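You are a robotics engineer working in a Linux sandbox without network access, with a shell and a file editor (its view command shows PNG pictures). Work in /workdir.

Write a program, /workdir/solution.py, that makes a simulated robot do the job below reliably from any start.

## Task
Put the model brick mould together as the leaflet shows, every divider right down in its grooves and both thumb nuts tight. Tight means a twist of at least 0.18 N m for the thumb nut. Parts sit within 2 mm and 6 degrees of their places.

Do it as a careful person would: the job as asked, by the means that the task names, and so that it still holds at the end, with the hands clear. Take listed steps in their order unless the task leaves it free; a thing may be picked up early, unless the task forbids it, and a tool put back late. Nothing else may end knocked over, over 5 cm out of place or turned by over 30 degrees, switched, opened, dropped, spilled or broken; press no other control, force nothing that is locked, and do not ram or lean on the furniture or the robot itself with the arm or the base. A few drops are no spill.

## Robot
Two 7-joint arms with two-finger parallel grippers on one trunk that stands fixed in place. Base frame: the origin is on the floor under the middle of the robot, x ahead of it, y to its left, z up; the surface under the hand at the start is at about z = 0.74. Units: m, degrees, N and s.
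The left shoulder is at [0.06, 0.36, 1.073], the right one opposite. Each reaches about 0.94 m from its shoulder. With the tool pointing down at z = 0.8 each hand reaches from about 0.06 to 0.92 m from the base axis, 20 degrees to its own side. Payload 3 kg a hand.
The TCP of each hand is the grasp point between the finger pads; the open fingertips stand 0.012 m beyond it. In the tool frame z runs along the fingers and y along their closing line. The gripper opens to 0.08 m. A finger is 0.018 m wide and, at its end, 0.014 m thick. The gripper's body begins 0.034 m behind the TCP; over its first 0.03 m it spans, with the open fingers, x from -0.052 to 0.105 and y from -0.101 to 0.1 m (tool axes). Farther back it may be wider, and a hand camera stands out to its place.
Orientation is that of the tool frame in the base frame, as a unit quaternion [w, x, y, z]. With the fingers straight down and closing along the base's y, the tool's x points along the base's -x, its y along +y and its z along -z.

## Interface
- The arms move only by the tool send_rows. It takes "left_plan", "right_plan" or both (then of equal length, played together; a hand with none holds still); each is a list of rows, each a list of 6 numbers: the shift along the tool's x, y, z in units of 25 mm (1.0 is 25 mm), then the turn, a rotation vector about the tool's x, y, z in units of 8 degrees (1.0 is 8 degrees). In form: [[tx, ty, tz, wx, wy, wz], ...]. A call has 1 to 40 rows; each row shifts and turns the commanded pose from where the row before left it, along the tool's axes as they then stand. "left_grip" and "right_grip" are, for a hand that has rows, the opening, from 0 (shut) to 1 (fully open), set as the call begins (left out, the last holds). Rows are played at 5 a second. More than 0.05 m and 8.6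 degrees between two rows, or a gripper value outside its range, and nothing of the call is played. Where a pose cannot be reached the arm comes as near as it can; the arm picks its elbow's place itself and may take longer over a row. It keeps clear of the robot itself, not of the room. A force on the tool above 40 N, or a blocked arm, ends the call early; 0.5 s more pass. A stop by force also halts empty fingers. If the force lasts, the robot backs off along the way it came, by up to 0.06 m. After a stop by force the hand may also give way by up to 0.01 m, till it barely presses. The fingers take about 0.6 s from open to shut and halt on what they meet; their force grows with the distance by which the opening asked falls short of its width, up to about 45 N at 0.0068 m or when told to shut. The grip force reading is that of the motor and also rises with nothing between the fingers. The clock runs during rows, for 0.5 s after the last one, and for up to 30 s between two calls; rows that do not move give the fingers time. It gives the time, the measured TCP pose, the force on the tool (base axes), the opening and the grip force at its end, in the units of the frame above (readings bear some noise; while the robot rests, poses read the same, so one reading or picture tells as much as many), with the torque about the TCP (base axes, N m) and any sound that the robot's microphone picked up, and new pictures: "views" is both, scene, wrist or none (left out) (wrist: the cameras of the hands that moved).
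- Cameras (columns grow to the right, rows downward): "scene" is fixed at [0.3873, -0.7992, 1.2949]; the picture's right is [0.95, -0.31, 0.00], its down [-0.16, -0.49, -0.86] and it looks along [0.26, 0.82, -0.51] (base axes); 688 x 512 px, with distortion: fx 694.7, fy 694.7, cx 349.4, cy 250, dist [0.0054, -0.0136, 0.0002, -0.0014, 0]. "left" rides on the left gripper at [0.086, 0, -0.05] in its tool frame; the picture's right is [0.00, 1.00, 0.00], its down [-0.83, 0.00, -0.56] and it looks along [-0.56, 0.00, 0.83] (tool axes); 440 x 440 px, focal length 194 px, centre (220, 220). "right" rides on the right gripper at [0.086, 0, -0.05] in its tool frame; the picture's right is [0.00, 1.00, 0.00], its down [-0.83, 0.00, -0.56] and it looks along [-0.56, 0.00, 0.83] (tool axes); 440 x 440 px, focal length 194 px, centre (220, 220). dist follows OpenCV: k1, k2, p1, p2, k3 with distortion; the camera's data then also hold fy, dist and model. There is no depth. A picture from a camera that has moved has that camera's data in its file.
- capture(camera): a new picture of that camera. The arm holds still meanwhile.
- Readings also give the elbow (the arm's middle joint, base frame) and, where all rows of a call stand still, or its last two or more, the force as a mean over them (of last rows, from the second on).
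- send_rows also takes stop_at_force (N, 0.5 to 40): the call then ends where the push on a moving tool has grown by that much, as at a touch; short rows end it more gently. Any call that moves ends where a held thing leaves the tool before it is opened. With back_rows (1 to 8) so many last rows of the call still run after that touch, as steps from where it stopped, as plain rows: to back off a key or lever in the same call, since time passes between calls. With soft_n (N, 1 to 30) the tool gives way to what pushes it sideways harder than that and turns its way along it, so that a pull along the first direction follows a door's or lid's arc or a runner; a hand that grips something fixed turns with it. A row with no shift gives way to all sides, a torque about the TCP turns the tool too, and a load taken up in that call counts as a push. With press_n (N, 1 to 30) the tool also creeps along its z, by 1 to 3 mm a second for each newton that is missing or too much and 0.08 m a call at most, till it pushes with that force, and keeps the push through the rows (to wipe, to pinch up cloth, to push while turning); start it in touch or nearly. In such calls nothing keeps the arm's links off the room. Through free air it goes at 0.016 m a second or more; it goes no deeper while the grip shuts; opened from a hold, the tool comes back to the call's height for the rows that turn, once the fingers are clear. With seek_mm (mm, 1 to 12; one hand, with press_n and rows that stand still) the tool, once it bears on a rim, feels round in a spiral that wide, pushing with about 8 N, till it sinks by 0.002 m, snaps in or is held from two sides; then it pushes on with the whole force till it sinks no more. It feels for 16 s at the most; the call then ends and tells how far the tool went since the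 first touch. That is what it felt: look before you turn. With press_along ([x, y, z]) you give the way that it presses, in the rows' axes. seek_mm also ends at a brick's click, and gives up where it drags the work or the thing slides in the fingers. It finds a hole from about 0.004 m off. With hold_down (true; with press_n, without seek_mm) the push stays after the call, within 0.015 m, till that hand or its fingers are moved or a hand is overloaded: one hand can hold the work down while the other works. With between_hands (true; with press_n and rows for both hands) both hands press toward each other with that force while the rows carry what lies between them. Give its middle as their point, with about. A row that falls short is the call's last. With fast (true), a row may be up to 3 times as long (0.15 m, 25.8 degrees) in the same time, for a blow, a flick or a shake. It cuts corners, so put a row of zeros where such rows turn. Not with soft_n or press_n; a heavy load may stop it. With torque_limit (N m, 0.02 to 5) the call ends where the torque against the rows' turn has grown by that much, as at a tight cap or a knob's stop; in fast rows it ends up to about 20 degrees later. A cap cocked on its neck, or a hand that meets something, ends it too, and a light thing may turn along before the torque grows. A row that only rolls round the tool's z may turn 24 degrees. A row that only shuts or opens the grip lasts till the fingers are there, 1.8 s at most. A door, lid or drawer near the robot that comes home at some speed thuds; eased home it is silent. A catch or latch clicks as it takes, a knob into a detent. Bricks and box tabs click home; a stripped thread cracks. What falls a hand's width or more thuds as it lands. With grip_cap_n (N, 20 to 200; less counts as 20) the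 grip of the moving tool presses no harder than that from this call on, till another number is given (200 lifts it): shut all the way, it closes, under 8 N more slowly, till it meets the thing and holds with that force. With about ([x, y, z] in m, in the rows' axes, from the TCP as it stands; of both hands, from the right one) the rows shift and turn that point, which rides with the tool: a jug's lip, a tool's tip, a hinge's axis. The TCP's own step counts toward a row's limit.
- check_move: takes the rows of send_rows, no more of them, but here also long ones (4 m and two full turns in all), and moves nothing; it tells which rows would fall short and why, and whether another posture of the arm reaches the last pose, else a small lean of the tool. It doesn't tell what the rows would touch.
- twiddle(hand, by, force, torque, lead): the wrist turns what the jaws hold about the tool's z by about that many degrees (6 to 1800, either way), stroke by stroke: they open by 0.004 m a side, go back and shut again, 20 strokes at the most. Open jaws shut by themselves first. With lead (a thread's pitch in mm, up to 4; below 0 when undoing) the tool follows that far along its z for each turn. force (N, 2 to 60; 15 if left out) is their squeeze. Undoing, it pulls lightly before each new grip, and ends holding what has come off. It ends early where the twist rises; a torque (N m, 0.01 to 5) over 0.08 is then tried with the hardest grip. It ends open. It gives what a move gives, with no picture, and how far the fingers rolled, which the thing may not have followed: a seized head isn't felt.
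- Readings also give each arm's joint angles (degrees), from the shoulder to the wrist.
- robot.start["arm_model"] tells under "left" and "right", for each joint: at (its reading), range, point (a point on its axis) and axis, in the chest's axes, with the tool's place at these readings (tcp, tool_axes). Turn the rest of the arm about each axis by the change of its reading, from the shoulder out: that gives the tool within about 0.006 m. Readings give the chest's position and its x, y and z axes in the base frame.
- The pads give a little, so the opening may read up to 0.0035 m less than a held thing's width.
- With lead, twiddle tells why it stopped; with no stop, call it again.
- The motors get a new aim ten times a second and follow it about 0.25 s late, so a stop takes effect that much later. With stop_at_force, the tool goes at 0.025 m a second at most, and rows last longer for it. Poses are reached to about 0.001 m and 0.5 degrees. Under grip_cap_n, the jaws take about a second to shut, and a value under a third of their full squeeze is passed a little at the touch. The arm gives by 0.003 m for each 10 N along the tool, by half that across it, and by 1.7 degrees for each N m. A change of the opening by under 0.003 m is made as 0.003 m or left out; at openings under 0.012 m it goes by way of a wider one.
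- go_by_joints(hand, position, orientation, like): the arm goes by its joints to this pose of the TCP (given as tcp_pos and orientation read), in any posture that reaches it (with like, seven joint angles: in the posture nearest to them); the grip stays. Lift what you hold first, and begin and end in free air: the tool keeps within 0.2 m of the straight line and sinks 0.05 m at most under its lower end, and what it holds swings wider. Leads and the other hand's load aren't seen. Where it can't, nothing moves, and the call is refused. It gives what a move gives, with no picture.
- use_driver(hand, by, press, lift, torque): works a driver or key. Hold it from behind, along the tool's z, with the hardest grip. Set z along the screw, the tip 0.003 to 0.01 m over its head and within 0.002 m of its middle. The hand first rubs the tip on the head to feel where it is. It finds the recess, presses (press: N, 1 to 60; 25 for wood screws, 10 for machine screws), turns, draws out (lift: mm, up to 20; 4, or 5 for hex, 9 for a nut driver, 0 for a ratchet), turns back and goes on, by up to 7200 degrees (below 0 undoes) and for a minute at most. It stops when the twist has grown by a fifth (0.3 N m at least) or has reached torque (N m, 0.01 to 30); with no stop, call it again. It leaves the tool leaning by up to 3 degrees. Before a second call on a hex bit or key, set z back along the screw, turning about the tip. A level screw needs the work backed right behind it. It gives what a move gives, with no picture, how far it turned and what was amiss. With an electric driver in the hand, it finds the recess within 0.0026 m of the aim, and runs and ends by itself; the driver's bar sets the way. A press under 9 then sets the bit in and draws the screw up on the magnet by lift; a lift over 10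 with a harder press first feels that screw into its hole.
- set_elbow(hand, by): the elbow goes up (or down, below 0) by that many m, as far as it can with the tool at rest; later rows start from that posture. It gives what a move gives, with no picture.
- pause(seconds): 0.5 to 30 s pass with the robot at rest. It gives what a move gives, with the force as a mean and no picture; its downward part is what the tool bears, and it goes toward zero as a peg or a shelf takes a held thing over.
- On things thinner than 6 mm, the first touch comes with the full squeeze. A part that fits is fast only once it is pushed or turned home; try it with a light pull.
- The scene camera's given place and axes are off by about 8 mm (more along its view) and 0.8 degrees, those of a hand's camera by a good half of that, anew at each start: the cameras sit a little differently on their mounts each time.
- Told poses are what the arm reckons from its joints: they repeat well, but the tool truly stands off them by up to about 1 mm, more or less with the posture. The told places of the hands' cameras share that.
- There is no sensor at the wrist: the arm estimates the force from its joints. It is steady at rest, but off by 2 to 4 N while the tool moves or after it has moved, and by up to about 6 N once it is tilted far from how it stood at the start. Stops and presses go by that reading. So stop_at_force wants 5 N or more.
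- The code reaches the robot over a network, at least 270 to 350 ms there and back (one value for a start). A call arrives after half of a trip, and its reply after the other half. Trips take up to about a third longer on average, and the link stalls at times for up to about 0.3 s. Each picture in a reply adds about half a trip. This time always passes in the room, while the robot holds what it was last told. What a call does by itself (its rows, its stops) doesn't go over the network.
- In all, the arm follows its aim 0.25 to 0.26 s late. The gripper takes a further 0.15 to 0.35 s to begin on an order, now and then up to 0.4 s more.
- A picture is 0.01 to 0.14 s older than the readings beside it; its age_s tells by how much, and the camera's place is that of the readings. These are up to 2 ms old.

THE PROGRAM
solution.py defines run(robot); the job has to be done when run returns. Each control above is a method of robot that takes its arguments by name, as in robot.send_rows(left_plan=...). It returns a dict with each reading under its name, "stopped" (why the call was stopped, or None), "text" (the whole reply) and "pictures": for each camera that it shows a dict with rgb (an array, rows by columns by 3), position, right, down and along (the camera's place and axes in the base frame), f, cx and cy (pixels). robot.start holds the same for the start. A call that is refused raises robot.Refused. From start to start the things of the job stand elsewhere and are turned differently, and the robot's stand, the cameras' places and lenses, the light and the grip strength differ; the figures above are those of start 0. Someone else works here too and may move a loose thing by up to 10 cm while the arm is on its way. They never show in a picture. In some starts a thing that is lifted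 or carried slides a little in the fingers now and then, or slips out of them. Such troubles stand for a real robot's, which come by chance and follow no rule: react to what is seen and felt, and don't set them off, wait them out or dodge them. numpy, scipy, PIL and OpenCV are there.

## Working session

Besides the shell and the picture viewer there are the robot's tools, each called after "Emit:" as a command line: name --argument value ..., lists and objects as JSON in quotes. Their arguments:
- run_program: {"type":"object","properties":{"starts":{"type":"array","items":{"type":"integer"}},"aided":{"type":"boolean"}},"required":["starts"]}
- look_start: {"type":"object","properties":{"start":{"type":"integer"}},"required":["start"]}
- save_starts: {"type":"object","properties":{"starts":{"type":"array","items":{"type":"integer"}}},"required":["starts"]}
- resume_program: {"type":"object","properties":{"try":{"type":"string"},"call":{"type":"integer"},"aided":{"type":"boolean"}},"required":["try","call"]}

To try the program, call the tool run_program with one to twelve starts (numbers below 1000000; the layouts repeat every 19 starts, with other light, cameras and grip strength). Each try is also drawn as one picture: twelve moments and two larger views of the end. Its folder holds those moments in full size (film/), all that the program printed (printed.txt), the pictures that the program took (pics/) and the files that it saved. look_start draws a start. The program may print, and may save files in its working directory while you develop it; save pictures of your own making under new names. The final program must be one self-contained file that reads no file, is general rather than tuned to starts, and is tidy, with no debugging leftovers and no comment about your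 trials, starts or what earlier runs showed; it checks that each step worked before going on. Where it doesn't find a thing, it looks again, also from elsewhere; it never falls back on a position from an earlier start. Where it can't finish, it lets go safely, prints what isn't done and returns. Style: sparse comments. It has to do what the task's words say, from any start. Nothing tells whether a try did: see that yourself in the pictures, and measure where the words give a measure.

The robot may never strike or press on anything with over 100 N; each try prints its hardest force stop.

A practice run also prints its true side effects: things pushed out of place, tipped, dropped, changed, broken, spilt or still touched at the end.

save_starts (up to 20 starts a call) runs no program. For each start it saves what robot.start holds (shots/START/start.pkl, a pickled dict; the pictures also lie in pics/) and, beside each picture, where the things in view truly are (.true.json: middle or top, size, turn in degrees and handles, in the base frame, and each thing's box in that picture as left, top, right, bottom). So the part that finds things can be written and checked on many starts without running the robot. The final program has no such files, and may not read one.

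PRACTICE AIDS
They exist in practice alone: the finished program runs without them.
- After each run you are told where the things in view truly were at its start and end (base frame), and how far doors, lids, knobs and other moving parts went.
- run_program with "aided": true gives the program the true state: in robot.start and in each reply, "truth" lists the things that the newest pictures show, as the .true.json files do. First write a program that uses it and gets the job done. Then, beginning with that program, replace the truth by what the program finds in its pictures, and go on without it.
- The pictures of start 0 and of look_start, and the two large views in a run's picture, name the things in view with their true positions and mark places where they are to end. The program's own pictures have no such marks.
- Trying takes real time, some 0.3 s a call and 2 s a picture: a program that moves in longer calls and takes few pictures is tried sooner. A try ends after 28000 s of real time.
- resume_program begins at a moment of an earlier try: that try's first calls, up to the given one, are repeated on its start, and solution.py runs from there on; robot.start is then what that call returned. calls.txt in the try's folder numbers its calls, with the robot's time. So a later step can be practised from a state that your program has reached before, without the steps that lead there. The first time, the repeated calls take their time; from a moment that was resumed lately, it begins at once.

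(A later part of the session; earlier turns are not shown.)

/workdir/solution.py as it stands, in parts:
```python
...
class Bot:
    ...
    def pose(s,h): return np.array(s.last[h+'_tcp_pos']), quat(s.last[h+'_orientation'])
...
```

View /workdir/m1.png

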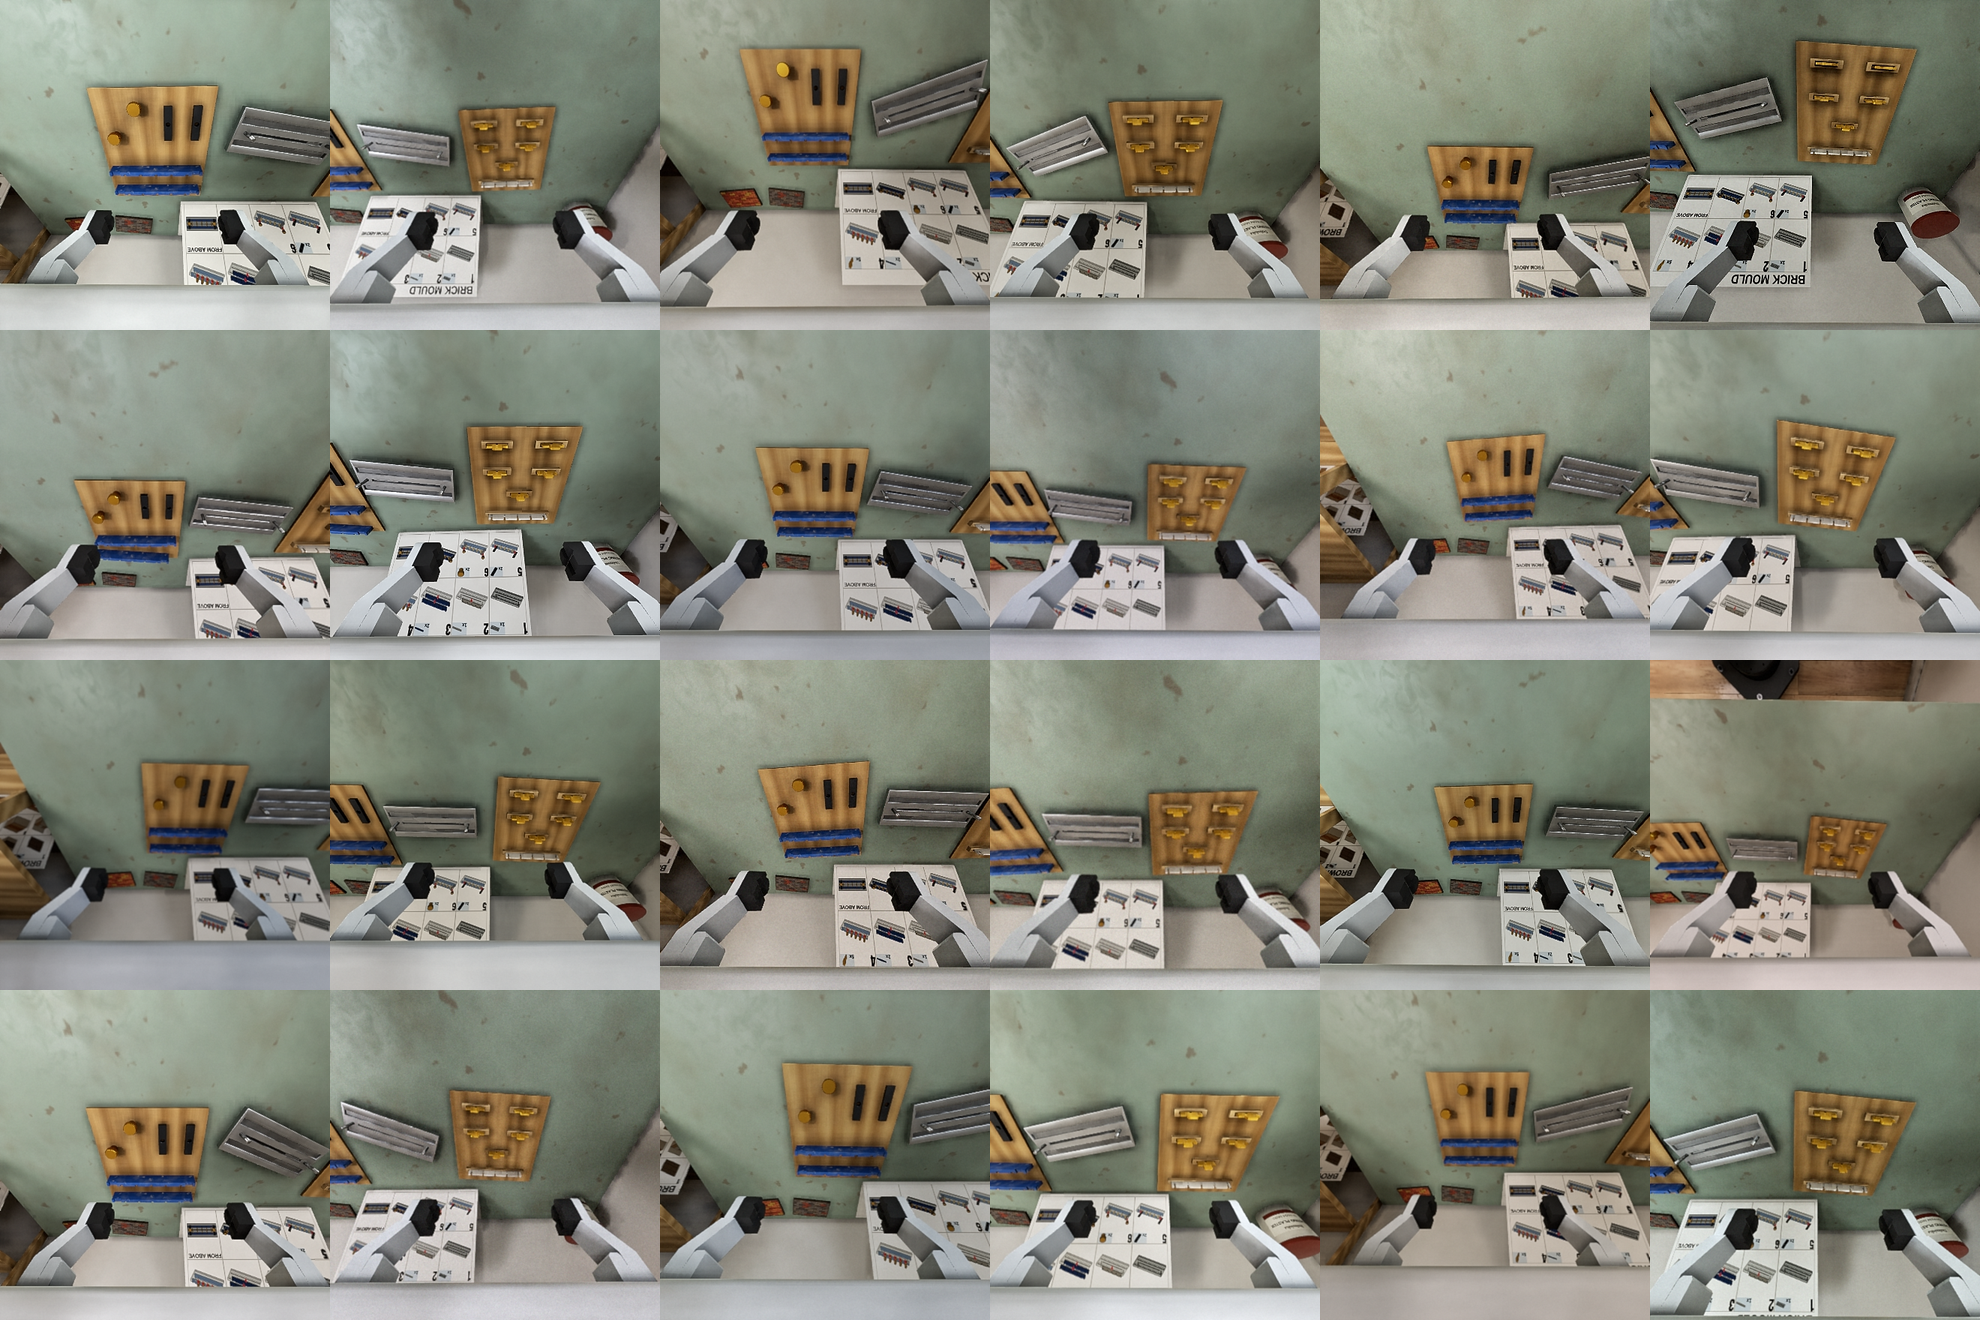

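```bash
cd /workdir; df -h . | tail -1; mkdir -p src; cat > src/a_geo.py <<'E'
"""Assembles the model brick mould. Lengths in mm, angles in degrees, poses as 4x4 matrices."""
import itertools

import cv2
import numpy as np
from scipy.spatial.transform import Rotation

norm = np.linalg.norm


def frame(R=np.eye(3), p=(0, 0, 0)):
    T = np.eye(4)
    T[:3, :3], T[:3, 3] = R, p
    return T


def shift(x=0.0, y=0.0, z=0.0):
    return frame(p=(x, y, z))


def turn(axis, angle):
    return frame(Rotation.from_euler(axis, angle, degrees=True).as_matrix())


def twist(v):
    return frame(Rotation.from_rotvec(v[3:], degrees=True).as_matrix(), v[:3])


def untwist(T):
    return np.r_[T[:3, 3], Rotation.from_matrix(T[:3, :3]).as_rotvec(degrees=True)]


def inv(T):
    return frame(T[:3, :3].T, -T[:3, :3].T @ T[:3, 3])


def apply(T, X):
    return np.asarray(X, float) @ T[:3, :3].T + T[:3, 3]


def wrap(angle):
    return (angle + 180) % 360 - 180


def heading(T):
    return np.degrees(np.arctan2(T[1, 0], T[0, 0]))


def slant(T):
    return np.degrees(np.arccos(np.clip(T[2, 2], -1, 1)))


def upright(x, y, z, yaw):
    return shift(x, y, z) @ turn('z', yaw)


DOWN = turn('y', 180)
E
cat > dev/rec.py <<'E'

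class Recorder:
    """dev only: logs calls and replies"""
    def __init__(self, robot):
        self._r = robot; self.log = []; self.Refused = robot.Refused
        self.start = robot.start
        self._add('start', {}, robot.start)
    def _add(self, name, k, r):
        d = {a: b for a, b in r.items() if a != 'pictures'}
        d['pictures'] = {c: {**p, 'rgb': cv2.imencode('.png', p['rgb'])[1]} for c, p in (r.get('pictures') or {}).items()}
        import pickle
        with open('log.pkl', 'ab') as f: pickle.dump((name, k, d), f)
    def __getattr__(self, name):
        def f(**k):
            r = getattr(self._r, name)(**k); self._add(name, k, r); return r
        return f
E
cat > dev/logio.py <<'E'
import pickle, cv2, glob, numpy as np
np.set_printoptions(precision=2, suppress=True, linewidth=200)
def rundir(n):
    return n if isinstance(n,str) and '/' in n else glob.glob('/workdir/runs/%03d_*' % int(n))[0]
def load(n):
    out = []
    with open(rundir(n) + '/log.pkl', 'rb') as f:
        while True:
            try: e = pickle.load(f)
            except EOFError: break
            for p in e[2]['pictures'].values(): p['rgb'] = cv2.imdecode(p['rgb'], 1)
            out.append(e)
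    return out
def grid(ims, cols, out='/workdir/m1.png'):
    h=max(i.shape[0] for i in ims); w=max(i.shape[1] for i in ims)
    W=np.zeros((h*((len(ims)+cols-1)//cols),w*cols,3),np.uint8)
    for k,i in enumerate(ims): W[h*(k//cols):h*(k//cols)+i.shape[0],w*(k%cols):w*(k%cols)+i.shape[1]]=i
    cv2.imwrite(out,W[...,::-1])
E
cat > dev/e3.py <<'E'
np.set_printoptions(precision=2, suppress=True, linewidth=200)
MOUNT = frame(np.array([[0,1,0],[-.827,0,-.5622],[-.5622,0,.827]]).T,(86,0,-50))
class Arm:
    def __init__(s,robot,name):
        s.r,s.name=robot,name; s.read(robot.start); s.aim=s.pose.copy()
        s.sh=np.array([60,360 if name=='left' else -360,1073.])
    def read(s,r):
        q=r[s.name+'_orientation']; s.pose=frame(Rotation.from_quat([*q[1:],q[0]]).as_matrix(),np.array(r[s.name+'_tcp_pos'])*1000); s.last=r
    def slack(s,T):
        z=T[:3,2]; d=T[:3,3]-207*z-s.sh; a=d@z
        return 719.4-np.hypot(a,norm(d-a*z)-88)
    def go(s,T,step=40,grip=None,quiet=False,**k):
        A=s.aim; y0=heading(A@DOWN); y1=heading(T@DOWN)
        ra=untwist(turn('z',-y0)@A@DOWN)[3:]; rb=untwist(turn('z',-y1)@T@DOWN)[3:]
        n=int(max(1,np.ceil(norm(T[:3,3]-A[:3,3])/step),np.ceil((abs(y1-y0)+norm(rb-ra))/8)))
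        P=[upright(*(A[:3,3]+(T[:3,3]-A[:3,3])*t),y0+(y1-y0)*t)@twist(np.r_[0,0,0,ra+(rb-ra)*t])@DOWN for t in np.linspace(0,1,n+1)]
        rows=[(untwist(inv(a)@b)/[25,25,25,8,8,8]).tolist() for a,b in zip(P,P[1:])]
        if grip is not None: k[s.name+'_grip']=grip/80
        for i in range(0,n,40):
            r=s.r.send_rows(**{s.name+'_plan':rows[i:i+40]},**k); s.read(r)
        s.aim=T.copy()
        e=np.r_[s.pose[:3,3]-T[:3,3],untwist(s.pose@inv(T))[3:]]
        if not quiet: print(s.name,T[:3,3],'slack %.0f'%s.slack(T),'err',e,r['stopped'],np.array(r[s.name+'_joint angles']))
        if r['stopped'] or norm(e[:3])>3: s.aim=s.pose.copy()
        return e
    def snap(s): return s.r.capture(camera=s.name)
def viewpose(target,yaw,dist,pitch=0,roll=0):
    return upright(*target,yaw)@DOWN@turn('y',pitch)@turn('x',roll)@frame(MOUNT[:3,:3])@shift(z=-dist)@inv(MOUNT)
def run(robot):
    robot=Recorder(robot)
    L,R=Arm(robot,'left'),Arm(robot,'right')
    T=robot.start['truth']
    g=lambda n:[t for t in T if t['name']==n]
    P=np.array(g('mould plate')[0]['centre'])*1000; P[2]=756; py=g('mould plate')[0]['yaw']+90
    home={L:upright(480,400,980,0)@DOWN,R:upright(480,-400,980,0)@DOWN}
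    L.go(home[L]);R.go(home[R])
    for a,sg in ((R,1),(L,-1)):
        for off,yaw,dist,pitch,gap in [((-20,0),0,190,0,80),((-20,-40),-45,190,-10,40),((0,-50),-80,170,-10,0),((0,-40),30,150,-25,80),((0,-30),90,170,0,20),((0,-40),90,170,-25,80),((-20,-50),90,210,15,0),((-10,-40),140,170,0,80),((0,-30),45,250,0,50)]:
            V=viewpose(P+[off[0],off[1]*sg,0],py*0.3+yaw*sg,dist,pitch)
            while a.slack(V)<12:
                d=V[:3,3]-a.sh; d[2]=0; V[:3,3]-=d/norm(d)*5
            a.go(V,grip=gap); r=a.snap()
        print([t for t in r['truth'] if 'leaf' in t['name']])
        a.go(home[a],grip=80)
E
cat src/a_geo.py dev/rec.py dev/e3.py > solution.py
```

```text
/dev/vda        252G  1.5G   80G   2% /
```

Emit:
run_program --starts '[4,0,2,11,13,17]' --aided true

```text
start 4: the program ran to its end; ended at 69 s after 40 calls; force stops 0; side effects: none; picture: runs/005_start4/film.png
truly, at the start (base frame, m): mould plate middle [0.679, 0.065, 0.768], turned -90.0 degrees; slotted spine middle [0.78, 0.331, 0.764], turned -92.0 degrees; mould divider middle [0.578, 0.399, 0.769], turned -92.0 degrees; mould divider middle [0.573, 0.279, 0.769], turned -92.0 degrees; mould divider middle [0.643, 0.396, 0.769], turned -92.0 degrees; mould divider middle [0.638, 0.277, 0.769], turned -92.0 degrees; mould divider middle [0.705, 0.334, 0.769], turned -92.0 degrees; side rail middle [0.749, -0.208, 0.762], turned -86.0 degrees; clamp bar middle [0.628, -0.125, 0.752], turned -86.0 degrees; side rail middle [0.813, -0.204, 0.762], turned -86.0 degrees; clamp bar middle [0.632, -0.185, 0.752], turned -86.0 degrees; thumb nut middle [0.601, -0.252, 0.761], turned -86.0 degrees; thumb nut middle [0.664, -0.298, 0.761], turned -86.0 degrees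; divider parts board middle [0.685, 0.335, 0.75], turned -92.0 degrees; clamp parts board middle [0.709, -0.21, 0.744], turned -86.0 degrees
truly, at the end (base frame, m): mould plate middle [0.679, 0.065, 0.768], turned -90.0 degrees; slotted spine middle [0.78, 0.331, 0.764], turned -92.0 degrees; mould divider middle [0.578, 0.399, 0.769], turned -92.0 degrees; mould divider middle [0.573, 0.279, 0.769], turned -92.0 degrees; mould divider middle [0.643, 0.396, 0.769], turned -92.0 degrees; mould divider middle [0.638, 0.277, 0.769], turned -92.0 degrees; mould divider middle [0.705, 0.334, 0.769], turned -92.0 degrees; side rail middle [0.749, -0.208, 0.762], turned -86.0 degrees; clamp bar middle [0.628, -0.125, 0.752], turned -86.0 degrees; side rail middle [0.813, -0.204, 0.762], turned -86.0 degrees; clamp bar middle [0.632, -0.185, 0.752], turned -86.0 degrees; thumb nut middle [0.601, -0.252, 0.761], turned -86.0 degrees; thumb nut middle [0.664, -0.298, 0.761], turned -86.0 degrees; divider parts board middle [0.685, 0.335, 0.75], turned -92.0 degrees; clamp parts board middle [0.709, -0.21, 0.744], turned -86.0 degrees
.   73.4   0.4  59.5 115.5]
right [653.21  10.11 823.82] slack 178 err [ 0.59 -0.21  0.68 -0.1  -0.02 -0.1 ] None [ 21.2  40.5   8.4 107.9 -30.    8.1  25.4]
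right [679.    25.43 846.59] slack 78 err [ 0.4  -0.13 -0.09 -0.08  0.08  0.16] None [  7.9  53.3  32.8  79.2 -31.3  56.7 -42.7]
right [679.   -21.96 834.06] slack 135 err [ 0.3   2.16  0.44 -0.09 -0.06 -0.1 ] None [-14.3  54.8  45.6  97.5 -21.9  32.7 -58. ]
right [659.    16.04 883.75] slack 69 err [ 0.8   0.86  0.35 -0.03 -0.28 -0.29] None [ 14.8  49.7  29.3  75.7 -36.   72.4 -37.8]
right [676.33  18.85 846.59] slack 84 err [0.67 1.15 0.81 0.15 0.07 0.01] None [  2.5  55.1  39.8  80.5 -38.1  58.1 -89.5]
right [640.43  -3.57 912.75] slack 124 err [-0.23  1.17 -0.35 -0.06 -0.15 -0.23] None [  7.6  36.7  28.6  94.7 -20.9  53.8  -0.9]
[{'name': 'mould leaflet', 'centre': [0.975, 0.065, 0.873], 'size': [0.42, 0.193, 0.265], 'yaw': -90.0, 'tilt': 0, 'foot_top_z': [0.74, 1.005]}]
right [ 480. -400.  980.] slack 367 err [-0.8   0.   -1.2  -0.   -0.23  0.11] None [-22.4 -14.7  17.2 149.2   6.2  44.9 -10.2]
left [638.18  65.   863.13] slack 158 err [-0.68  0.3  -0.43  0.11  0.11  0.23] None [ 19.4  32.8   8.3 104.5  -6.7  43.2  31.5]
left [631.35  77.35 857.89] slack 180 err [-0.25 -0.15  0.41 -0.07  0.03  0.2 ] None [ 34.3  30.7  -6.9 109.9 -10.1  37.2  81.6]
left [674.63  90.22 843.55] slack 126 err [-0.73 -0.82  0.05  0.02 -0.02 -0.02] None [ 36.6  39.8 -12.6  96.1  -2.2  47.7 108.1]
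left [653.21 119.89 823.82] slack 236 err [-0.71 -0.29  0.38 -0.07  0.03 -0.17] None [  3.2  35.   13.9 120.7 -34.2   1.3  17. ]
left [679.   104.57 846.59] slack 137 err [-0.9   0.53  0.21  0.   -0.16  0.16] None [-12.8  46.4  41.   97.4 -38.   50.8 -45.5]
left [679.   151.96 834.06] slack 173 err [-1.   -0.96  0.54  0.09  0.03 -0.25] None [-34.6  54.1  52.9 107.3 -27.5  35.  -64.5]
left [659.   113.96 883.75] slack 137 err [-1.2  -0.06 -0.15  0.03  0.06  0.17] None [ -5.5  39.9  37.1  96.8 -41.   64.1 -40.5]
left [676.33 111.15 846.59] slack 142 err [-0.73 -0.25  0.41 -0.19  0.18 -0.23] None [-18.5  49.6  47.8  97.9 -44.3  53.4 -92.9]
left [640.43 133.57 912.75] slack 182 err [-1.13 -0.17 -0.45 -0.41 -0.08  0.33] None [-14.2  29.4  38.3 110.2 -23.6  48.3  -8. ]
[{'name': 'mould leaflet', 'centre': [0.975, 0.065, 0.873], 'size': [0.42, 0.193, 0.265], 'yaw': -90.0, 'tilt': 0, 'foot_top_z': [0.74, 1.005]}]
left [480. 400. 980.] slack 367 err [-0.1  -0.8  -0.5   0.23  0.   -0.11] None [-36.1 -16.2  31.2 148.8  11.4  45.7 -13.9]

start 0: the program ran to its end; ended at 67 s after 40 calls; force stops 0; side effects: none; picture: runs/005_start0/film.png
truly, at the start (base frame, m): mould plate middle [0.695, 0.023, 0.768], turned -115.0 degrees; slotted spine middle [0.775, 0.305, 0.764], turned -98.0 degrees; mould divider middle [0.579, 0.391, 0.769], turned -98.0 degrees; mould divider middle [0.564, 0.272, 0.769], turned -98.0 degrees; mould divider middle [0.644, 0.383, 0.769], turned -98.0 degrees; mould divider middle [0.628, 0.264, 0.769], turned -98.0 degrees; mould divider middle [0.701, 0.315, 0.769], turned -98.0 degrees; side rail middle [0.749, -0.264, 0.762], turned -92.0 degrees; clamp bar middle [0.636, -0.171, 0.752], turned -92.0 degrees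; side rail middle [0.814, -0.266, 0.762], turned -92.0 degrees; clamp bar middle [0.635, -0.231, 0.752], turned -92.0 degrees; thumb nut middle [0.598, -0.295, 0.761], turned -92.0 degrees; thumb nut middle [0.656, -0.346, 0.761], turned -92.0 degrees; clamp parts board middle [0.709, -0.263, 0.744], turned -92.0 degrees; divider parts board middle [0.681, 0.318, 0.75], turned -98.0 degrees
truly, at the end (base frame, m): mould plate middle [0.695, 0.023, 0.768], turned -115.0 degrees; slotted spine middle [0.775, 0.305, 0.764], turned -98.0 degrees; side rail middle [0.749, -0.264, 0.762], turned -92.0 degrees; clamp bar middle [0.636, -0.171, 0.752], turned -92.0 degrees; side rail middle [0.814, -0.266, 0.762], turned -92.0 degrees; clamp bar middle [0.635, -0.231, 0.752], turned -92.0 degrees; thumb nut middle [0.598, -0.295, 0.761], turned -92.0 degrees; thumb nut middle [0.656, -0.346, 0.761], turned -92.0 degrees; divider parts board middle [0.681, 0.318, 0.75], turned -98.0 degrees; clamp parts board middle [0.709, -0.263, 0.744], turned -92.0 degrees
1.2 -11.2  74.4   0.1  60.2 119.3]
right [667.49 -28.4  823.82] slack 185 err [ 0.61 -1.2   1.18  0.07 -0.08  0.2 ] None [ 20.4  39.3   5.5 109.4 -32.5   7.3  32.5]
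right [693.75 -16.49 846.59] slack 86 err [-0.05 -0.41 -0.09 -0.16  0.01  0.21] None [  3.6  51.6  32.9  82.4 -31.4  55.3 -38.1]
right [688.87 -63.56 834.06] slack 150 err [ 0.53 -0.74  1.04 -0.12 -0.03  0.18] None [-19.   52.9  45.5 101.4 -22.8  29.4 -53.4]
right [675.14 -25.97 883.75] slack 73 err [ 0.86 -0.93  0.45  0.1   0.05 -0.12] None [ 11.   48.5  28.6  77.4 -34.   72.2 -35. ]
right [691.47 -24.06 846.59] slack 92 err [-0.27 -0.34  0.21  0.01 -0.26  0.21] None [ -2.5  53.6  40.4  83.9 -38.6  56.7 -84.9]
right [651.72 -40.21 912.75] slack 133 err [ 0.28 -0.59  0.05  0.18 -0.18 -0.16] None [  3.2  35.1  29.3  97.5 -20.7  52.6   3.3]
[{'name': 'mould leaflet', 'centre': [0.976, 0.004, 0.873], 'size': [0.42, 0.193, 0.265], 'yaw': -91.0, 'tilt': 0, 'foot_top_z': [0.74, 1.005]}]
right [ 480. -400.  980.] slack 367 err [-0.8  -0.3   0.1   0.11 -0.23 -0.11] None [-21.8 -14.9  16.5 149.2   6.1  45.1 -10. ]
left [654.36  25.72 863.13] slack 125 err [0.04 1.08 0.27 0.01 0.23 0.05] None [22.  37.8  8.3 95.7 -6.8 47.1 25.8]
left [643.98  39.19 857.89] slack 154 err [-0.08  0.41  0.41  0.24  0.03 -0.14] None [ 36.3  34.5  -6.7 103.4  -9.1  39.   75.3]
left [687.43  49.   843.55] slack 100 err [-0.23  0.4   0.65 -0.08 -0.03  0.27] None [ 38.5  44.2 -12.6  88.3  -1.2  50.3 102.7]
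left [671.37  81.13 823.82] slack 203 err [ 0.63 -0.53  0.28  0.19 -0.08 -0.11] None [  2.3  39.4  19.  113.9 -29.    5.5   5.4]
left [696.25  62.49 846.59] slack 105 err [ 0.15  1.11 -0.09  0.   -0.   -0.04] None [ -4.7  50.2  37.4  88.1 -35.2  54.  -53.6]
left [701.13 109.56 834.06] slack 132 err [-0.43 -1.56  0.24  0.01 -0.16 -0.36] None [-26.   57.5  50.8  96.7 -24.5  41.2 -71.7]
left [674.86  71.97 883.75] slack 110 err [ 0.24  1.23  0.15 -0.2  -0.14 -0.04] None [  1.5  43.6  33.8  89.2 -41.   65.1 -47.1]
left [693.07  68.14 846.59] slack 110 err [ 0.63 -0.44  0.21 -0.05 -0.25  0.02] None [-10.5  53.1  44.9  88.9 -42.9  56.  -99.9]
left [661.79  96.28 912.75] slack 148 err [-0.09 -0.88 -0.45 -0.2  -0.15  0.04] None [ -6.6  34.1  34.5 101.4 -23.8  51.8 -14.3]
[{'name': 'mould leaflet', 'centre': [0.976, 0.004, 0.873], 'size': [0.42, 0.193, 0.265], 'yaw': -91.0, 'tilt': 0, 'foot_top_z': [0.74, 1.005]}]
left [480. 400. 980.] slack 367 err [ 0.2  -0.2  -0.6   0.   -0.23  0.  ] None [-32.4 -15.6  27.4 148.9  10.1  45.3 -13.1]

start 2: the program ran to its end; ended at 71 s after 40 calls; force stops 0; side effects: none; picture: runs/005_start2/film.png
truly, at the start (base frame, m): mould plate middle [0.661, 0.005, 0.768], turned -78.0 degrees; slotted spine middle [0.775, 0.294, 0.764], turned -89.0 degrees; mould divider middle [0.569, 0.351, 0.769], turned -89.0 degrees; mould divider middle [0.571, 0.231, 0.769], turned -89.0 degrees; mould divider middle [0.634, 0.352, 0.769], turned -89.0 degrees; mould divider middle [0.636, 0.232, 0.769], turned -89.0 degrees; mould divider middle [0.7, 0.293, 0.769], turned -89.0 degrees; side rail middle [0.748, -0.277, 0.762], turned -89.0 degrees; clamp bar middle [0.632, -0.189, 0.752], turned -89.0 degrees; side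 rail middle [0.818, -0.119, 0.761], turned -93.0 degrees; clamp bar middle [0.633, -0.249, 0.752], turned -89.0 degrees; thumb nut middle [0.599, -0.315, 0.761], turned -89.0 degrees; thumb nut middle [0.66, -0.364, 0.761], turned -89.0 degrees; clamp parts board middle [0.708, -0.278, 0.744], turned -89.0 degrees; divider parts board middle [0.68, 0.293, 0.75], turned -89.0 degrees
truly, at the end (base frame, m): mould plate middle [0.661, 0.005, 0.768], turned -78.0 degrees; slotted spine middle [0.775, 0.294, 0.764], turned -89.0 degrees; mould divider middle [0.569, 0.351, 0.769], turned -89.0 degrees; mould divider middle [0.571, 0.231, 0.769], turned -89.0 degrees; mould divider middle [0.634, 0.352, 0.769], turned -89.0 degrees; mould divider middle [0.636, 0.232, 0.769], turned -89.0 degrees; mould divider middle [0.7, 0.293, 0.769], turned -89.0 degrees; side rail middle [0.748, -0.277, 0.762], turned -89.0 degrees; clamp bar middle [0.632, -0.189, 0.752], turned -89.0 degrees; side rail middle [0.818, -0.119, 0.761], turned -93.0 degrees; clamp bar middle [0.633, -0.249, 0.752], turned -89.0 degrees; thumb nut middle [0.599, -0.315, 0.761], turned -89.0 degrees; thumb nut middle [0.66, -0.364, 0.761], turned -89.0 degrees; divider parts board middle [0.68, 0.293, 0.75], turned -89.0 degrees; clamp parts board middle [0.708, -0.278, 0.744], turned -89.0 degrees
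2.2  50.6 110.3]
right [636.19 -51.48 823.82] slack 223 err [ 0.21  0.58  0.78 -0.1  -0.14  0.3 ] None [ 11.6  36.1  12.2 117.8 -34.3   2.6  20. ]
right [661.6  -34.56 846.59] slack 123 err [ 0.3  -0.74  0.41 -0.17  0.16 -0.11] None [ -3.6  47.7  38.5  93.1 -35.6  52.2 -45.1]
right [663.95 -81.87 834.06] slack 165 err [-0.25 -0.23  0.84  0.01 -0.26 -0.17] None [-26.7  54.3  51.7 105.6 -27.2  33.6 -62. ]
right [640.93 -43.96 883.75] slack 121 err [ 0.57  0.06  1.15 -0.05  0.07  0.07] None [  2.9  42.2  35.7  92.  -40.   66.3 -39.9]
right [658.71 -40.68 846.59] slack 129 err [ 0.79 -0.22  0.81 -0.07 -0.22  0.15] None [-10.   50.8  46.2  94.2 -43.7  54.4 -91.4]
right [624.93 -65.92 912.75] slack 169 err [ 0.07 -0.08  0.45  0.09 -0.21 -0.44] None [ -5.7  31.2  36.5 106.6 -23.9  49.7  -5.6]
[{'name': 'mould leaflet', 'centre': [0.984, -0.004, 0.873], 'size': [0.42, 0.193, 0.265], 'yaw': -89.0, 'tilt': 0, 'foot_top_z': [0.74, 1.005]}]
right [ 480. -400.  980.] slack 367 err [ 0.    0.1  -0.1   0.11  0.    0.  ] None [-32.5 -15.7  27.4 148.7  10.1  45.8 -13. ]
left [620.22   3.69 863.13] slack 143 err [-0.32 -0.29 -0.43 -0.01  0.34 -0.16] None [ 22.9  35.3  10.6 100.5  -8.4  45.2  41. ]
left [615.14  15.67 857.89] slack 159 err [-0.34  0.43  0.51 -0.32 -0.1   0.13] None [ 37.4  33.2  -4.3 104.9 -11.2  41.   91. ]
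left [658.2   30.   843.55] slack 109 err [-0.6  -0.3  -0.25 -0.08  0.08 -0.02] None [ 39.   42.2  -9.9  91.   -3.   51.6 116.9]
left [634.32  58.24 823.82] slack 228 err [-0.42 -0.54  0.78  0.12 -0.3  -0.08] None [ 17.4  34.8   5.8 118.5 -38.4   2.2  33. ]
left [660.4   44.56 846.59] slack 129 err [-0.4  -0.46  0.01 -0.08  0.08 -0.2 ] None [ -4.5  46.7  38.2  95.  -35.2  51.1 -38.8]
left [658.05  91.87 834.06] slack 183 err [-0.05 -0.57 -0.06  0.08 -0.13 -0.08] None [-27.1  51.4  50.  109.6 -26.8  28.5 -55.5]
left [641.07  53.96 883.75] slack 120 err [-0.27  0.14  0.45 -0.05  0.02 -0.  ] None [  2.1  42.   35.5  92.2 -38.4  67.1 -34.3]
left [657.93  51.6  846.59] slack 134 err [-0.73 -1.    0.01  0.04 -0.11 -0.06] None [-10.9  49.7  45.7  95.8 -42.9  53.5 -84.8]
left [620.08  71.07 912.75] slack 175 err [-0.48 -0.67  0.25  0.17 -0.19  0.18] None [ -5.4  29.9  35.8 108.2 -23.   49.1   0.9]
[{'name': 'mould leaflet', 'centre': [0.984, -0.004, 0.873], 'size': [0.42, 0.193, 0.265], 'yaw': -89.0, 'tilt': 0, 'foot_top_z': [0.74, 1.005]}]
left [480. 400. 980.] slack 367 err [ 0.5  -0.4   0.1   0.11  0.11 -0.11] None [-32.1 -15.5  27.2 148.6   9.7  45.8 -12.7]

start 11: the program ran to its end; ended at 72 s after 40 calls; force stops 0; side effects: none; picture: runs/005_start11/film.png
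truly, at the start (base frame, m): mould plate middle [0.726, 0.104, 0.768], turned -92.0 degrees; slotted spine middle [0.846, 0.396, 0.764], turned -93.0 degrees; mould divider middle [0.645, 0.467, 0.769], turned -93.0 degrees; mould divider middle [0.639, 0.347, 0.769], turned -93.0 degrees; mould divider middle [0.71, 0.463, 0.769], turned -93.0 degrees; mould divider middle [0.703, 0.343, 0.769], turned -93.0 degrees; mould divider middle [0.771, 0.4, 0.769], turned -93.0 degrees; side rail middle [0.803, -0.179, 0.762], turned -91.0 degrees; clamp bar middle [0.69, -0.086, 0.752], turned -91.0 degrees; side rail middle [0.868, -0.18, 0.762], turned -91.0 degrees; clamp bar middle [0.689, -0.146, 0.752], turned -91.0 degrees; thumb nut middle [0.652, -0.211, 0.761], turned -91.0 degrees; thumb nut middle [0.711, -0.262, 0.761], turned -91.0 degrees; clamp parts board middle [0.763, -0.178, 0.744], turned -91.0 degrees; divider parts board middle [0.751, 0.401, 0.75], turned -93.0 degrees
truly, at the end (base frame, m): mould plate middle [0.726, 0.104, 0.768], turned -92.0 degrees; slotted spine middle [0.846, 0.396, 0.764], turned -93.0 degrees; mould divider middle [0.645, 0.467, 0.769], turned -93.0 degrees; mould divider middle [0.639, 0.347, 0.769], turned -93.0 degrees; mould divider middle [0.71, 0.463, 0.769], turned -93.0 degrees; mould divider middle [0.703, 0.343, 0.769], turned -93.0 degrees; mould divider middle [0.771, 0.4, 0.769], turned -93.0 degrees; side rail middle [0.803, -0.179, 0.762], turned -91.0 degrees; clamp bar middle [0.69, -0.086, 0.752], turned -91.0 degrees; side rail middle [0.868, -0.18, 0.762], turned -91.0 degrees; clamp bar middle [0.689, -0.146, 0.752], turned -91.0 degrees; thumb nut middle [0.652, -0.211, 0.761], turned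 -91.0 degrees; thumb nut middle [0.711, -0.262, 0.761], turned -91.0 degrees; divider parts board middle [0.751, 0.401, 0.75], turned -93.0 degrees; clamp parts board middle [0.763, -0.178, 0.744], turned -91.0 degrees
-8.4  49.3  -1.3  70.7 116.8]
right [700.05  49.38 823.82] slack 119 err [-0.75 -0.68  1.28 -0.17 -0.13 -0.12] None [ 21.8  48.5  10.7  92.8 -27.7  15.7  23. ]
right [725.9   64.43 846.59] slack 17 err [-1.3  -0.63  0.41 -0.   -0.16  0.11] None [ 17.8  66.1  29.2  52.4 -29.   67.2 -47. ]
right [725.51  17.04 834.06] slack 78 err [-1.61  0.46  0.64 -0.09  0.17  0.22] None [ -6.1  62.2  43.8  80.2 -21.8  40.3 -58. ]
right [701.8   52.34 883.75] slack 12 err [-0.3  -0.54  1.85  0.3  -0.36 -0.25] None [ 24.1  63.6  25.1  47.9 -34.3  82.6 -43.5]
right [723.27  57.77 846.59] slack 23 err [-0.87  0.83  0.21  0.15  0.07 -0.  ] None [ 13.8  66.4  35.5  55.  -34.9  67.5 -94.8]
right [687.03  35.83 912.75] slack 64 err [-0.23 -0.43  0.85  0.19 -0.17  0.16] None [ 14.2  47.1  25.5  75.6 -21.   61.7  -2.1]
[{'name': 'mould leaflet', 'centre': [1.027, 0.049, 0.873], 'size': [0.42, 0.193, 0.265], 'yaw': -89.0, 'tilt': 0, 'foot_top_z': [0.74, 1.005]}]
right [ 480. -400.  980.] slack 367 err [-0.7  -1.6   0.5   0.23  0.11  0.11] None [-19.  -14.5  13.5 148.9   5.   45.5  -9.6]
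left [685.18 104.22 863.13] slack 132 err [-0.48 -1.12  0.07  0.    0.11  0.26] None [18.  36.7  4.9 97.4 -4.  46.2 24.5]
left [678.06 116.64 857.89] slack 157 err [ 0.44  0.56  0.01 -0.2  -0.12  0.06] None [ 32.   34.4 -10.  104.2  -5.7  38.   72.8]
left [721.37 129.27 843.55] slack 100 err [-0.07 -0.47 -0.25  0.11  0.09  0.1 ] None [ 34.2  44.9 -15.9  88.    1.7  50.5 100.9]
left [700.37 159.16 823.82] slack 204 err [ 0.83 -0.06  0.88  0.12  0.16 -0.29] None [ -4.1  39.   18.5 114.4 -25.2   5.4   1.9]
left [726.1  143.57 846.59] slack 107 err [0.1  0.03 0.21 0.24 0.08 0.11] None [-10.3  49.2  35.4  88.4 -33.3  53.4 -54.3]
left [726.49 190.96 834.06] slack 132 err [ 0.11 -0.06  0.24  0.01  0.07  0.17] None [-32.1  56.3  49.2  96.9 -21.8  40.8 -72.9]
left [705.99 152.96 883.75] slack 111 err [ 1.01  1.94  1.15 -0.21 -0.26  0.08] None [ -4.5  42.7  31.9  89.5 -39.4  64.4 -48.2]
left [723.4  150.08 846.59] slack 111 err [ 0.4  -0.08  0.11 -0.07 -0.15 -0.14] None [ -17.    52.1   43.5   89.5  -41.3   55.3 -101.1]
left [687.83 172.97 912.75] slack 150 err [ 0.77 -0.17  0.05 -0.09 -0.21 -0.05] None [-12.6  33.4  33.  101.8 -22.6  51.2 -15.2]
[{'name': 'mould leaflet', 'centre': [1.027, 0.049, 0.873], 'size': [0.42, 0.193, 0.265], 'yaw': -89.0, 'tilt': 0, 'foot_top_z': [0.74, 1.005]}]
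left [480. 400. 980.] slack 367 err [ 0.    0.1  -1.2   0.   -0.11 -0.11] None [-30.7 -15.4  25.7 148.9   9.3  45.3 -12.5]

start 13: the program ran to its end; ended at 67 s after 40 calls; force stops 0; side effects: none; picture: runs/005_start13/film.png
truly, at the start (base frame, m): mould plate middle [0.726, 0.126, 0.768], turned -93.0 degrees; slotted spine middle [0.837, 0.394, 0.764], turned -97.0 degrees; mould divider middle [0.64, 0.478, 0.769], turned -97.0 degrees; mould divider middle [0.626, 0.359, 0.769], turned -97.0 degrees; mould divider middle [0.705, 0.47, 0.769], turned -97.0 degrees; mould divider middle [0.691, 0.351, 0.769], turned -97.0 degrees; mould divider middle [0.762, 0.403, 0.769], turned -97.0 degrees; side rail middle [0.8, -0.18, 0.762], turned -88.0 degrees; clamp bar middle [0.682, -0.094, 0.752], turned -88.0 degrees; side rail middle [0.865, -0.178, 0.762], turned -88.0 degrees; clamp bar middle [0.684, -0.154, 0.752], turned -88.0 degrees; thumb nut middle [0.651, -0.22, 0.761], turned -88.0 degrees; thumb nut middle [0.713, -0.268, 0.761], turned -88.0 degrees; clamp parts board middle [0.76, -0.181, 0.744], turned -88.0 degrees
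truly, at the end (base frame, m): mould plate middle [0.726, 0.126, 0.768], turned -93.0 degrees; slotted spine middle [0.837, 0.394, 0.764], turned -97.0 degrees; mould divider middle [0.64, 0.478, 0.769], turned -97.0 degrees; mould divider middle [0.626, 0.359, 0.769], turned -97.0 degrees; mould divider middle [0.705, 0.47, 0.769], turned -97.0 degrees; mould divider middle [0.691, 0.351, 0.769], turned -97.0 degrees; mould divider middle [0.762, 0.403, 0.769], turned -97.0 degrees; side rail middle [0.8, -0.18, 0.762], turned -88.0 degrees; clamp bar middle [0.682, -0.094, 0.752], turned -88.0 degrees; side rail middle [0.865, -0.178, 0.762], turned -88.0 degrees; clamp bar middle [0.684, -0.154, 0.752], turned -88.0 degrees; thumb nut middle [0.651, -0.22, 0.761], turned -88.0 degrees; thumb nut middle [0.713, -0.268, 0.761], turned -88.0 degrees; divider parts board middle [0.743, 0.405, 0.75], turned -97.0 degrees; clamp parts board middle [0.76, -0.181, 0.744], turned -88.0 degrees
10.9  49.1   1.3  71.  117.8]
right [699.98  71.52 823.82] slack 107 err [ 0.72  0.08  1.18 -0.18 -0.1   0.15] None [ 25.4  50.3   8.8  89.1 -24.5  17.3  22.3]
right [717.54  80.86 846.59] slack 15 err [-0.24 -0.66 -0.19  0.08 -0.24  0.25] None [ 20.5  66.5  26.9  50.7 -26.8  67.4 -46.4]
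right [725.26  39.04 834.06] slack 69 err [ 0.84 -0.94  0.34 -0.09 -0.08  0.14] None [ -1.   62.   39.9  77.  -17.3  40.  -59. ]
right [689.45  65.83 883.75] slack 14 err [ 1.35 -2.03 -0.15  0.22  0.04 -0.  ] None [ 26.6  62.8  21.5  48.7 -30.7  82.  -43.1]
right [719.07  76.97 846.59] slack 16 err [ 0.93 -0.87  0.71 -0.04 -0.11  0.04] None [ 18.1  67.7  31.7  50.3 -31.6  68.6 -95.2]
right [686.83  58.04 912.75] slack 52 err [ 0.67 -1.04 -0.15  0.02 -0.36 -0.31] None [ 18.7  49.1  22.3  71.  -18.9  63.   -1.4]
[{'name': 'mould leaflet', 'centre': [1.034, 0.083, 0.873], 'size': [0.42, 0.193, 0.265], 'yaw': -90.0, 'tilt': 0, 'foot_top_z': [0.74, 1.005]}]
right [ 480. -400.  980.] slack 367 err [ 0.3  -1.3   0.1  -0.   -0.34  0.11] None [-13.3 -14.2   7.8 149.    2.8  44.8  -7.8]
left [685.18 126.33 863.13] slack 140 err [-0.28 -0.13 -0.73  0.23  0.34  0.21] None [15.5 35.6  5.7 99.4 -4.7 45.6 22.7]
left [677.92 138.79 857.89] slack 166 err [-0.32 -0.69 -0.19 -0.28  0.1   0.22] None [ 29.6  33.2  -9.2 106.4  -6.5  36.9  71.5]
left [721.24 151.29 843.55] slack 108 err [-0.64 -0.19 -0.35 -0.05  0.12  0.24] None [ 32.1  43.3 -15.3  90.8   0.9  48.7  99.4]
left [700.45 181.29 823.82] slack 210 err [-0.75 -0.59  0.88  0.45 -0.19 -0.25] None [ -7.5  38.5  19.8 115.9 -26.2   4.8   0.2]
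left [726.15 165.57 846.59] slack 113 err [-0.35  0.23  0.61  0.    0.16 -0.07] None [-14.7  49.1  38.2  90.5 -35.6  53.3 -55.1]
left [726.74 212.96 834.06] slack 134 err [ 0.26 -0.26  0.24 -0.24 -0.13 -0.07] None [-35.1  56.7  50.5  97.5 -23.   41.6 -74.5]
left [705.98 174.96 883.75] slack 119 err [0.02 0.34 0.35 0.03 0.03 0.09] None [ -7.6  41.9  33.3  91.7 -40.7  63.6 -48.9]
left [723.43 172.04 846.59] slack 118 err [ 0.47 -0.14  0.21  0.18  0.18 -0.2 ] None [ -20.2   52.    45.    90.8  -42.5   55.7 -102.3]
left [688.04 195.17 912.75] slack 156 err [ 0.06 -0.67 -0.45  0.11 -0.04  0.25] None [-16.1  32.9  34.7 103.4 -23.5  51.  -16.3]
[{'name': 'mould leaflet', 'centre': [1.034, 0.083, 0.873], 'size': [0.42, 0.193, 0.265], 'yaw': -90.0, 'tilt': 0, 'foot_top_z': [0.74, 1.005]}]
left [480. 400. 980.] slack 367 err [-0.4  -0.3  -0.7  -0.23 -0.23  0.11] None [-36.  -16.3  31.  148.9  12.   45.6 -14.4]

start 17: the program ran to its end; ended at 74 s after 40 calls; force stops 0; side effects: none; picture: runs/005_start17/film.png
truly, at the start (base frame, m): mould plate middle [0.691, -0.029, 0.768], turned -122.0 degrees; slotted spine middle [0.793, 0.253, 0.764], turned -87.0 degrees; mould divider middle [0.586, 0.304, 0.769], turned -87.0 degrees; mould divider middle [0.591, 0.184, 0.769], turned -87.0 degrees; mould divider middle [0.651, 0.307, 0.769], turned -87.0 degrees; mould divider middle [0.656, 0.187, 0.769], turned -87.0 degrees; mould divider middle [0.718, 0.25, 0.769], turned -87.0 degrees; side rail middle [0.755, -0.32, 0.762], turned -89.0 degrees; clamp bar middle [0.639, -0.231, 0.752], turned -89.0 degrees; side rail middle [0.82, -0.319, 0.762], turned -89.0 degrees; clamp bar middle [0.64, -0.291, 0.752], turned -89.0 degrees; thumb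 nut middle [0.606, -0.357, 0.761], turned -89.0 degrees; thumb nut middle [0.667, -0.406, 0.761], turned -89.0 degrees; divider parts board middle [0.698, 0.249, 0.75], turned -87.0 degrees; clamp parts board middle [0.715, -0.32, 0.744], turned -89.0 degrees; mould leaflet middle [0.973, 0.048, 0.873], turned -92.0 degrees
truly, at the end (base frame, m): mould plate middle [0.691, -0.029, 0.768], turned -122.0 degrees; slotted spine middle [0.793, 0.253, 0.764], turned -87.0 degrees; mould divider middle [0.586, 0.304, 0.769], turned -87.0 degrees; mould divider middle [0.591, 0.184, 0.769], turned -87.0 degrees; mould divider middle [0.651, 0.307, 0.769], turned -87.0 degrees; mould divider middle [0.656, 0.187, 0.769], turned -87.0 degrees; mould divider middle [0.718, 0.25, 0.769], turned -87.0 degrees; side rail middle [0.755, -0.32, 0.762], turned -89.0 degrees; clamp bar middle [0.639, -0.231, 0.752], turned -89.0 degrees; side rail middle [0.82, -0.319, 0.762], turned -89.0 degrees; clamp bar middle [0.64, -0.291, 0.752], turned -89.0 degrees; thumb nut middle [0.606, -0.357, 0.761], turned -89.0 degrees; thumb nut middle [0.667, -0.406, 0.761], turned -89.0 degrees; clamp parts board middle [0.715, -0.32, 0.744], turned -89.0 degrees; divider parts board middle [0.698, 0.249, 0.75], turned -87.0 degrees
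2  84.7   3.5  55.  116.1]
right [663.09 -79.38 823.82] slack 212 err [ 0.01 -0.22  1.28  0.   -0.25  0.01] None [ 19.3  36.    2.3 115.9 -30.    3.3  30.1]
right [689.4  -68.44 846.59] slack 113 err [-0.1  -0.36  0.41  0.09  0.07 -0.06] None [ -2.4  46.9  33.1  91.1 -30.4  51.3 -38.5]
right [ 683.17 -115.3   834.06] slack 173 err [-0.27 -0.1   0.04 -0.28 -0.21  0.16] None [-26.   50.5  46.7 107.5 -23.2  27.1 -54.6]
right [671.17 -77.98 883.75] slack 101 err [-0.07 -0.32  0.15 -0.02 -0.26  0.15] None [  4.2  43.4  30.2  87.1 -34.9  68.1 -34.3]
right [687.21 -76.29 846.59] slack 119 err [ 0.39 -1.11  0.71  0.05  0.1   0.06] None [ -8.8  49.3  40.4  91.9 -37.7  53.3 -85.3]
right [646.53 -90.6  912.75] slack 160 err [-0.03 -0.6  -0.15  0.03 -0.11 -0.02] None [ -2.1  30.7  29.6 104.6 -19.3  49.7   1.3]
[{'name': 'mould leaflet', 'centre': [0.973, 0.048, 0.873], 'size': [0.42, 0.193, 0.265], 'yaw': -92.0, 'tilt': 0, 'foot_top_z': [0.74, 1.005]}]
right [ 480. -400.  980.] slack 367 err [ 0.2   0.   -0.1  -0.11  0.11 -0.  ] None [-26.4 -14.9  21.4 148.7   7.4  45.5 -10.9]
left [650.47 -25.53 863.13] slack 102 err [ 0.53  0.53  1.97  0.1  -0.24 -0.16] None [25.7 41.6  9.  88.9 -8.  50.  28. ]
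left [639.12 -11.65 857.89] slack 132 err [ 0.98  0.75  1.21 -0.06 -0.01  0.01] None [38.8 37.8 -5.3 97.3 -9.  41.9 76.6]
left [682.56  -2.7  843.55] slack 79 err [ 0.74  0.4   2.05 -0.1   0.1  -0.01] None [ 40.8  47.9 -11.4  81.   -1.6  54.  104.2]
left [668.05  29.98 823.82] slack 184 err [-0.45 -0.78  0.68  0.21  0.13  0.  ] None [  7.9  41.4  18.3 109.6 -28.    7.8   6.7]
left [692.6   10.44 846.59] slack 84 err [ 0.   -0.04  0.81  0.15 -0.18 -0.06] None [  2.5  52.9  35.5  81.5 -34.   56.4 -53.5]
left [698.83  57.3  834.06] slack 116 err [ 0.07  0.1   0.34  0.25  0.09 -0.4 ] None [-19.   58.7  49.2  92.1 -23.4  42.4 -70.6]
left [670.83  19.98 883.75] slack 88 err [ 1.17  1.82 -0.05 -0.07  0.02  0.19] None [  8.6  47.   31.8  82.1 -39.6  68.1 -47.3]
left [689.26  15.84 846.59] slack 90 err [-0.06  0.46 -0.39  0.08  0.14 -0.13] None [  -3.4   55.6   43.3   82.6  -41.5   58.6 -100.1]
left [659.4   45.47 912.75] slack 129 err [-0.2   0.03  0.85 -0.05 -0.1  -0.02] None [ -0.2  37.   33.   96.  -23.9  54.1 -12.8]
[{'name': 'mould leaflet', 'centre': [0.973, 0.048, 0.873], 'size': [0.42, 0.193, 0.265], 'yaw': -92.0, 'tilt': 0, 'foot_top_z': [0.74, 1.005]}]
left [480. 400. 980.] slack 367 err [ 0.4   0.4  -0.3  -0.23  0.11 -0.23] None [-28.8 -15.   23.6 148.6   8.6  45.6 -12.2]
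```

```bash
cd /workdir; python3 - <<'E'
import sys; sys.path[:0]=['dev','src']
from logio import *; from a_geo import *
for s in (4,0):
  L=load(f'runs/005_start{s}')
  for n,k,r in L:
    if n!='capture': last=r; continue
    h=k['camera'];q=last[h+'_orientation'];R=Rotation.from_quat(q[1:]+q[:1]).as_matrix();p=r['pictures'][h]
    C=np.array([p['right'],p['down'],p['along']]).T
    print(s,h,R.T@(p['position']-last[h+'_tcp_pos'])*1000,Rotation.from_matrix(R.T@C).as_euler('zxy',degrees=True),p['age_s'])
E
```

```text
4 right [ 85.5   -0.48 -51.23] [ 90.04  -0.22 -34.37] 0.116
4 right [ 85.03   0.82 -51.23] [ 90.03   0.09 -34.21] 0.135
4 right [ 85.91   0.83 -50.83] [ 89.89  -0.02 -34.26] 0.132
4 right [ 85.06  -0.45 -50.75] [ 90.08   0.08 -34.1 ] 0.132
4 right [ 85.77  -0.49 -50.98] [ 89.98   0.06 -34.16] 0.13
4 right [ 86.26  -1.28 -50.97] [ 89.94  -0.01 -34.24] 0.116
4 right [ 85.82  -0.51 -51.19] [ 89.84  -0.01 -34.15] 0.136
4 right [ 86.72  -0.46 -51.12] [ 90.01  -0.01 -34.18] 0.113
4 right [ 85.5   -0.9  -50.69] [ 89.94   0.02 -34.21] 0.122
4 left [ 86.31  -1.45 -50.13] [ 89.98   0.2  -34.41] 0.125
4 left [ 87.25  -0.39 -49.48] [ 90.17   0.06 -34.27] 0.124
4 left [ 87.39   0.   -49.97] [ 90.03   0.02 -34.27] 0.112
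4 left [ 85.98  -0.64 -49.83] [ 89.93  -0.06 -34.2 ] 0.11
4 left [ 84.7    0.38 -50.5 ] [ 90.09   0.11 -34.19] 0.115
4 left [ 85.95   0.16 -49.73] [ 89.88   0.06 -34.19] 0.117
4 left [ 84.45   0.73 -50.73] [ 89.99  -0.06 -34.26] 0.121
4 left [ 85.28   0.15 -50.08] [ 89.84  -0.14 -34.15] 0.121
4 left [ 84.98  -0.98 -50.61] [ 90.11   0.01 -34.19] 0.127
0 right [ 86.35  -0.95 -50.61] [ 89.99  -0.17 -34.23] 0.031
0 right [ 85.56  -0.5  -51.29] [ 89.88   0.01 -34.16] 0.029
0 right [ 85.68  -0.44 -50.53] [ 89.83  -0.16 -34.26] 0.029
0 right [ 86.23  -0.15 -50.89] [ 90.08   0.05 -34.19] 0.034
0 right [ 86.96   0.07 -51.65] [ 90.1    0.11 -34.35] 0.029
0 right [ 86.53   0.46 -51.05] [ 90.11  -0.15 -34.22] 0.032
0 right [ 86.58   0.87 -51.87] [ 89.91   0.06 -33.92] 0.052
0 right [ 87.45   1.08 -50.45] [ 90.22   0.08 -34.32] 0.038
0 right [ 86.52  -0.58 -51.08] [ 89.74  -0.12 -34.13] 0.052
0 left [ 87.14   0.01 -49.75] [ 90.05   0.07 -34.22] 0.021
0 left [ 87.43   0.24 -50.25] [ 89.97  -0.06 -34.18] 0.022
0 left [ 86.27   1.08 -50.14] [ 90.24   0.11 -34.17] 0.042
0 left [ 88.75  -0.2  -50.01] [ 89.94   0.04 -34.2 ] 0.032
0 left [ 85.68  -1.26 -50.3 ] [ 89.87  -0.01 -34.23] 0.026
0 left [ 87.96  -0.78 -50.22] [ 89.85   0.04 -34.42] 0.033
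0 left [ 85.79  -0.7  -50.22] [ 90.02   0.03 -34.21] 0.037
0 left [ 85.32  -0.23 -50.22] [ 90.08   0.01 -34.2 ] 0.033
0 left [ 86.9   -0.15 -50.49] [ 90.19   0.18 -34.06] 0.023
```

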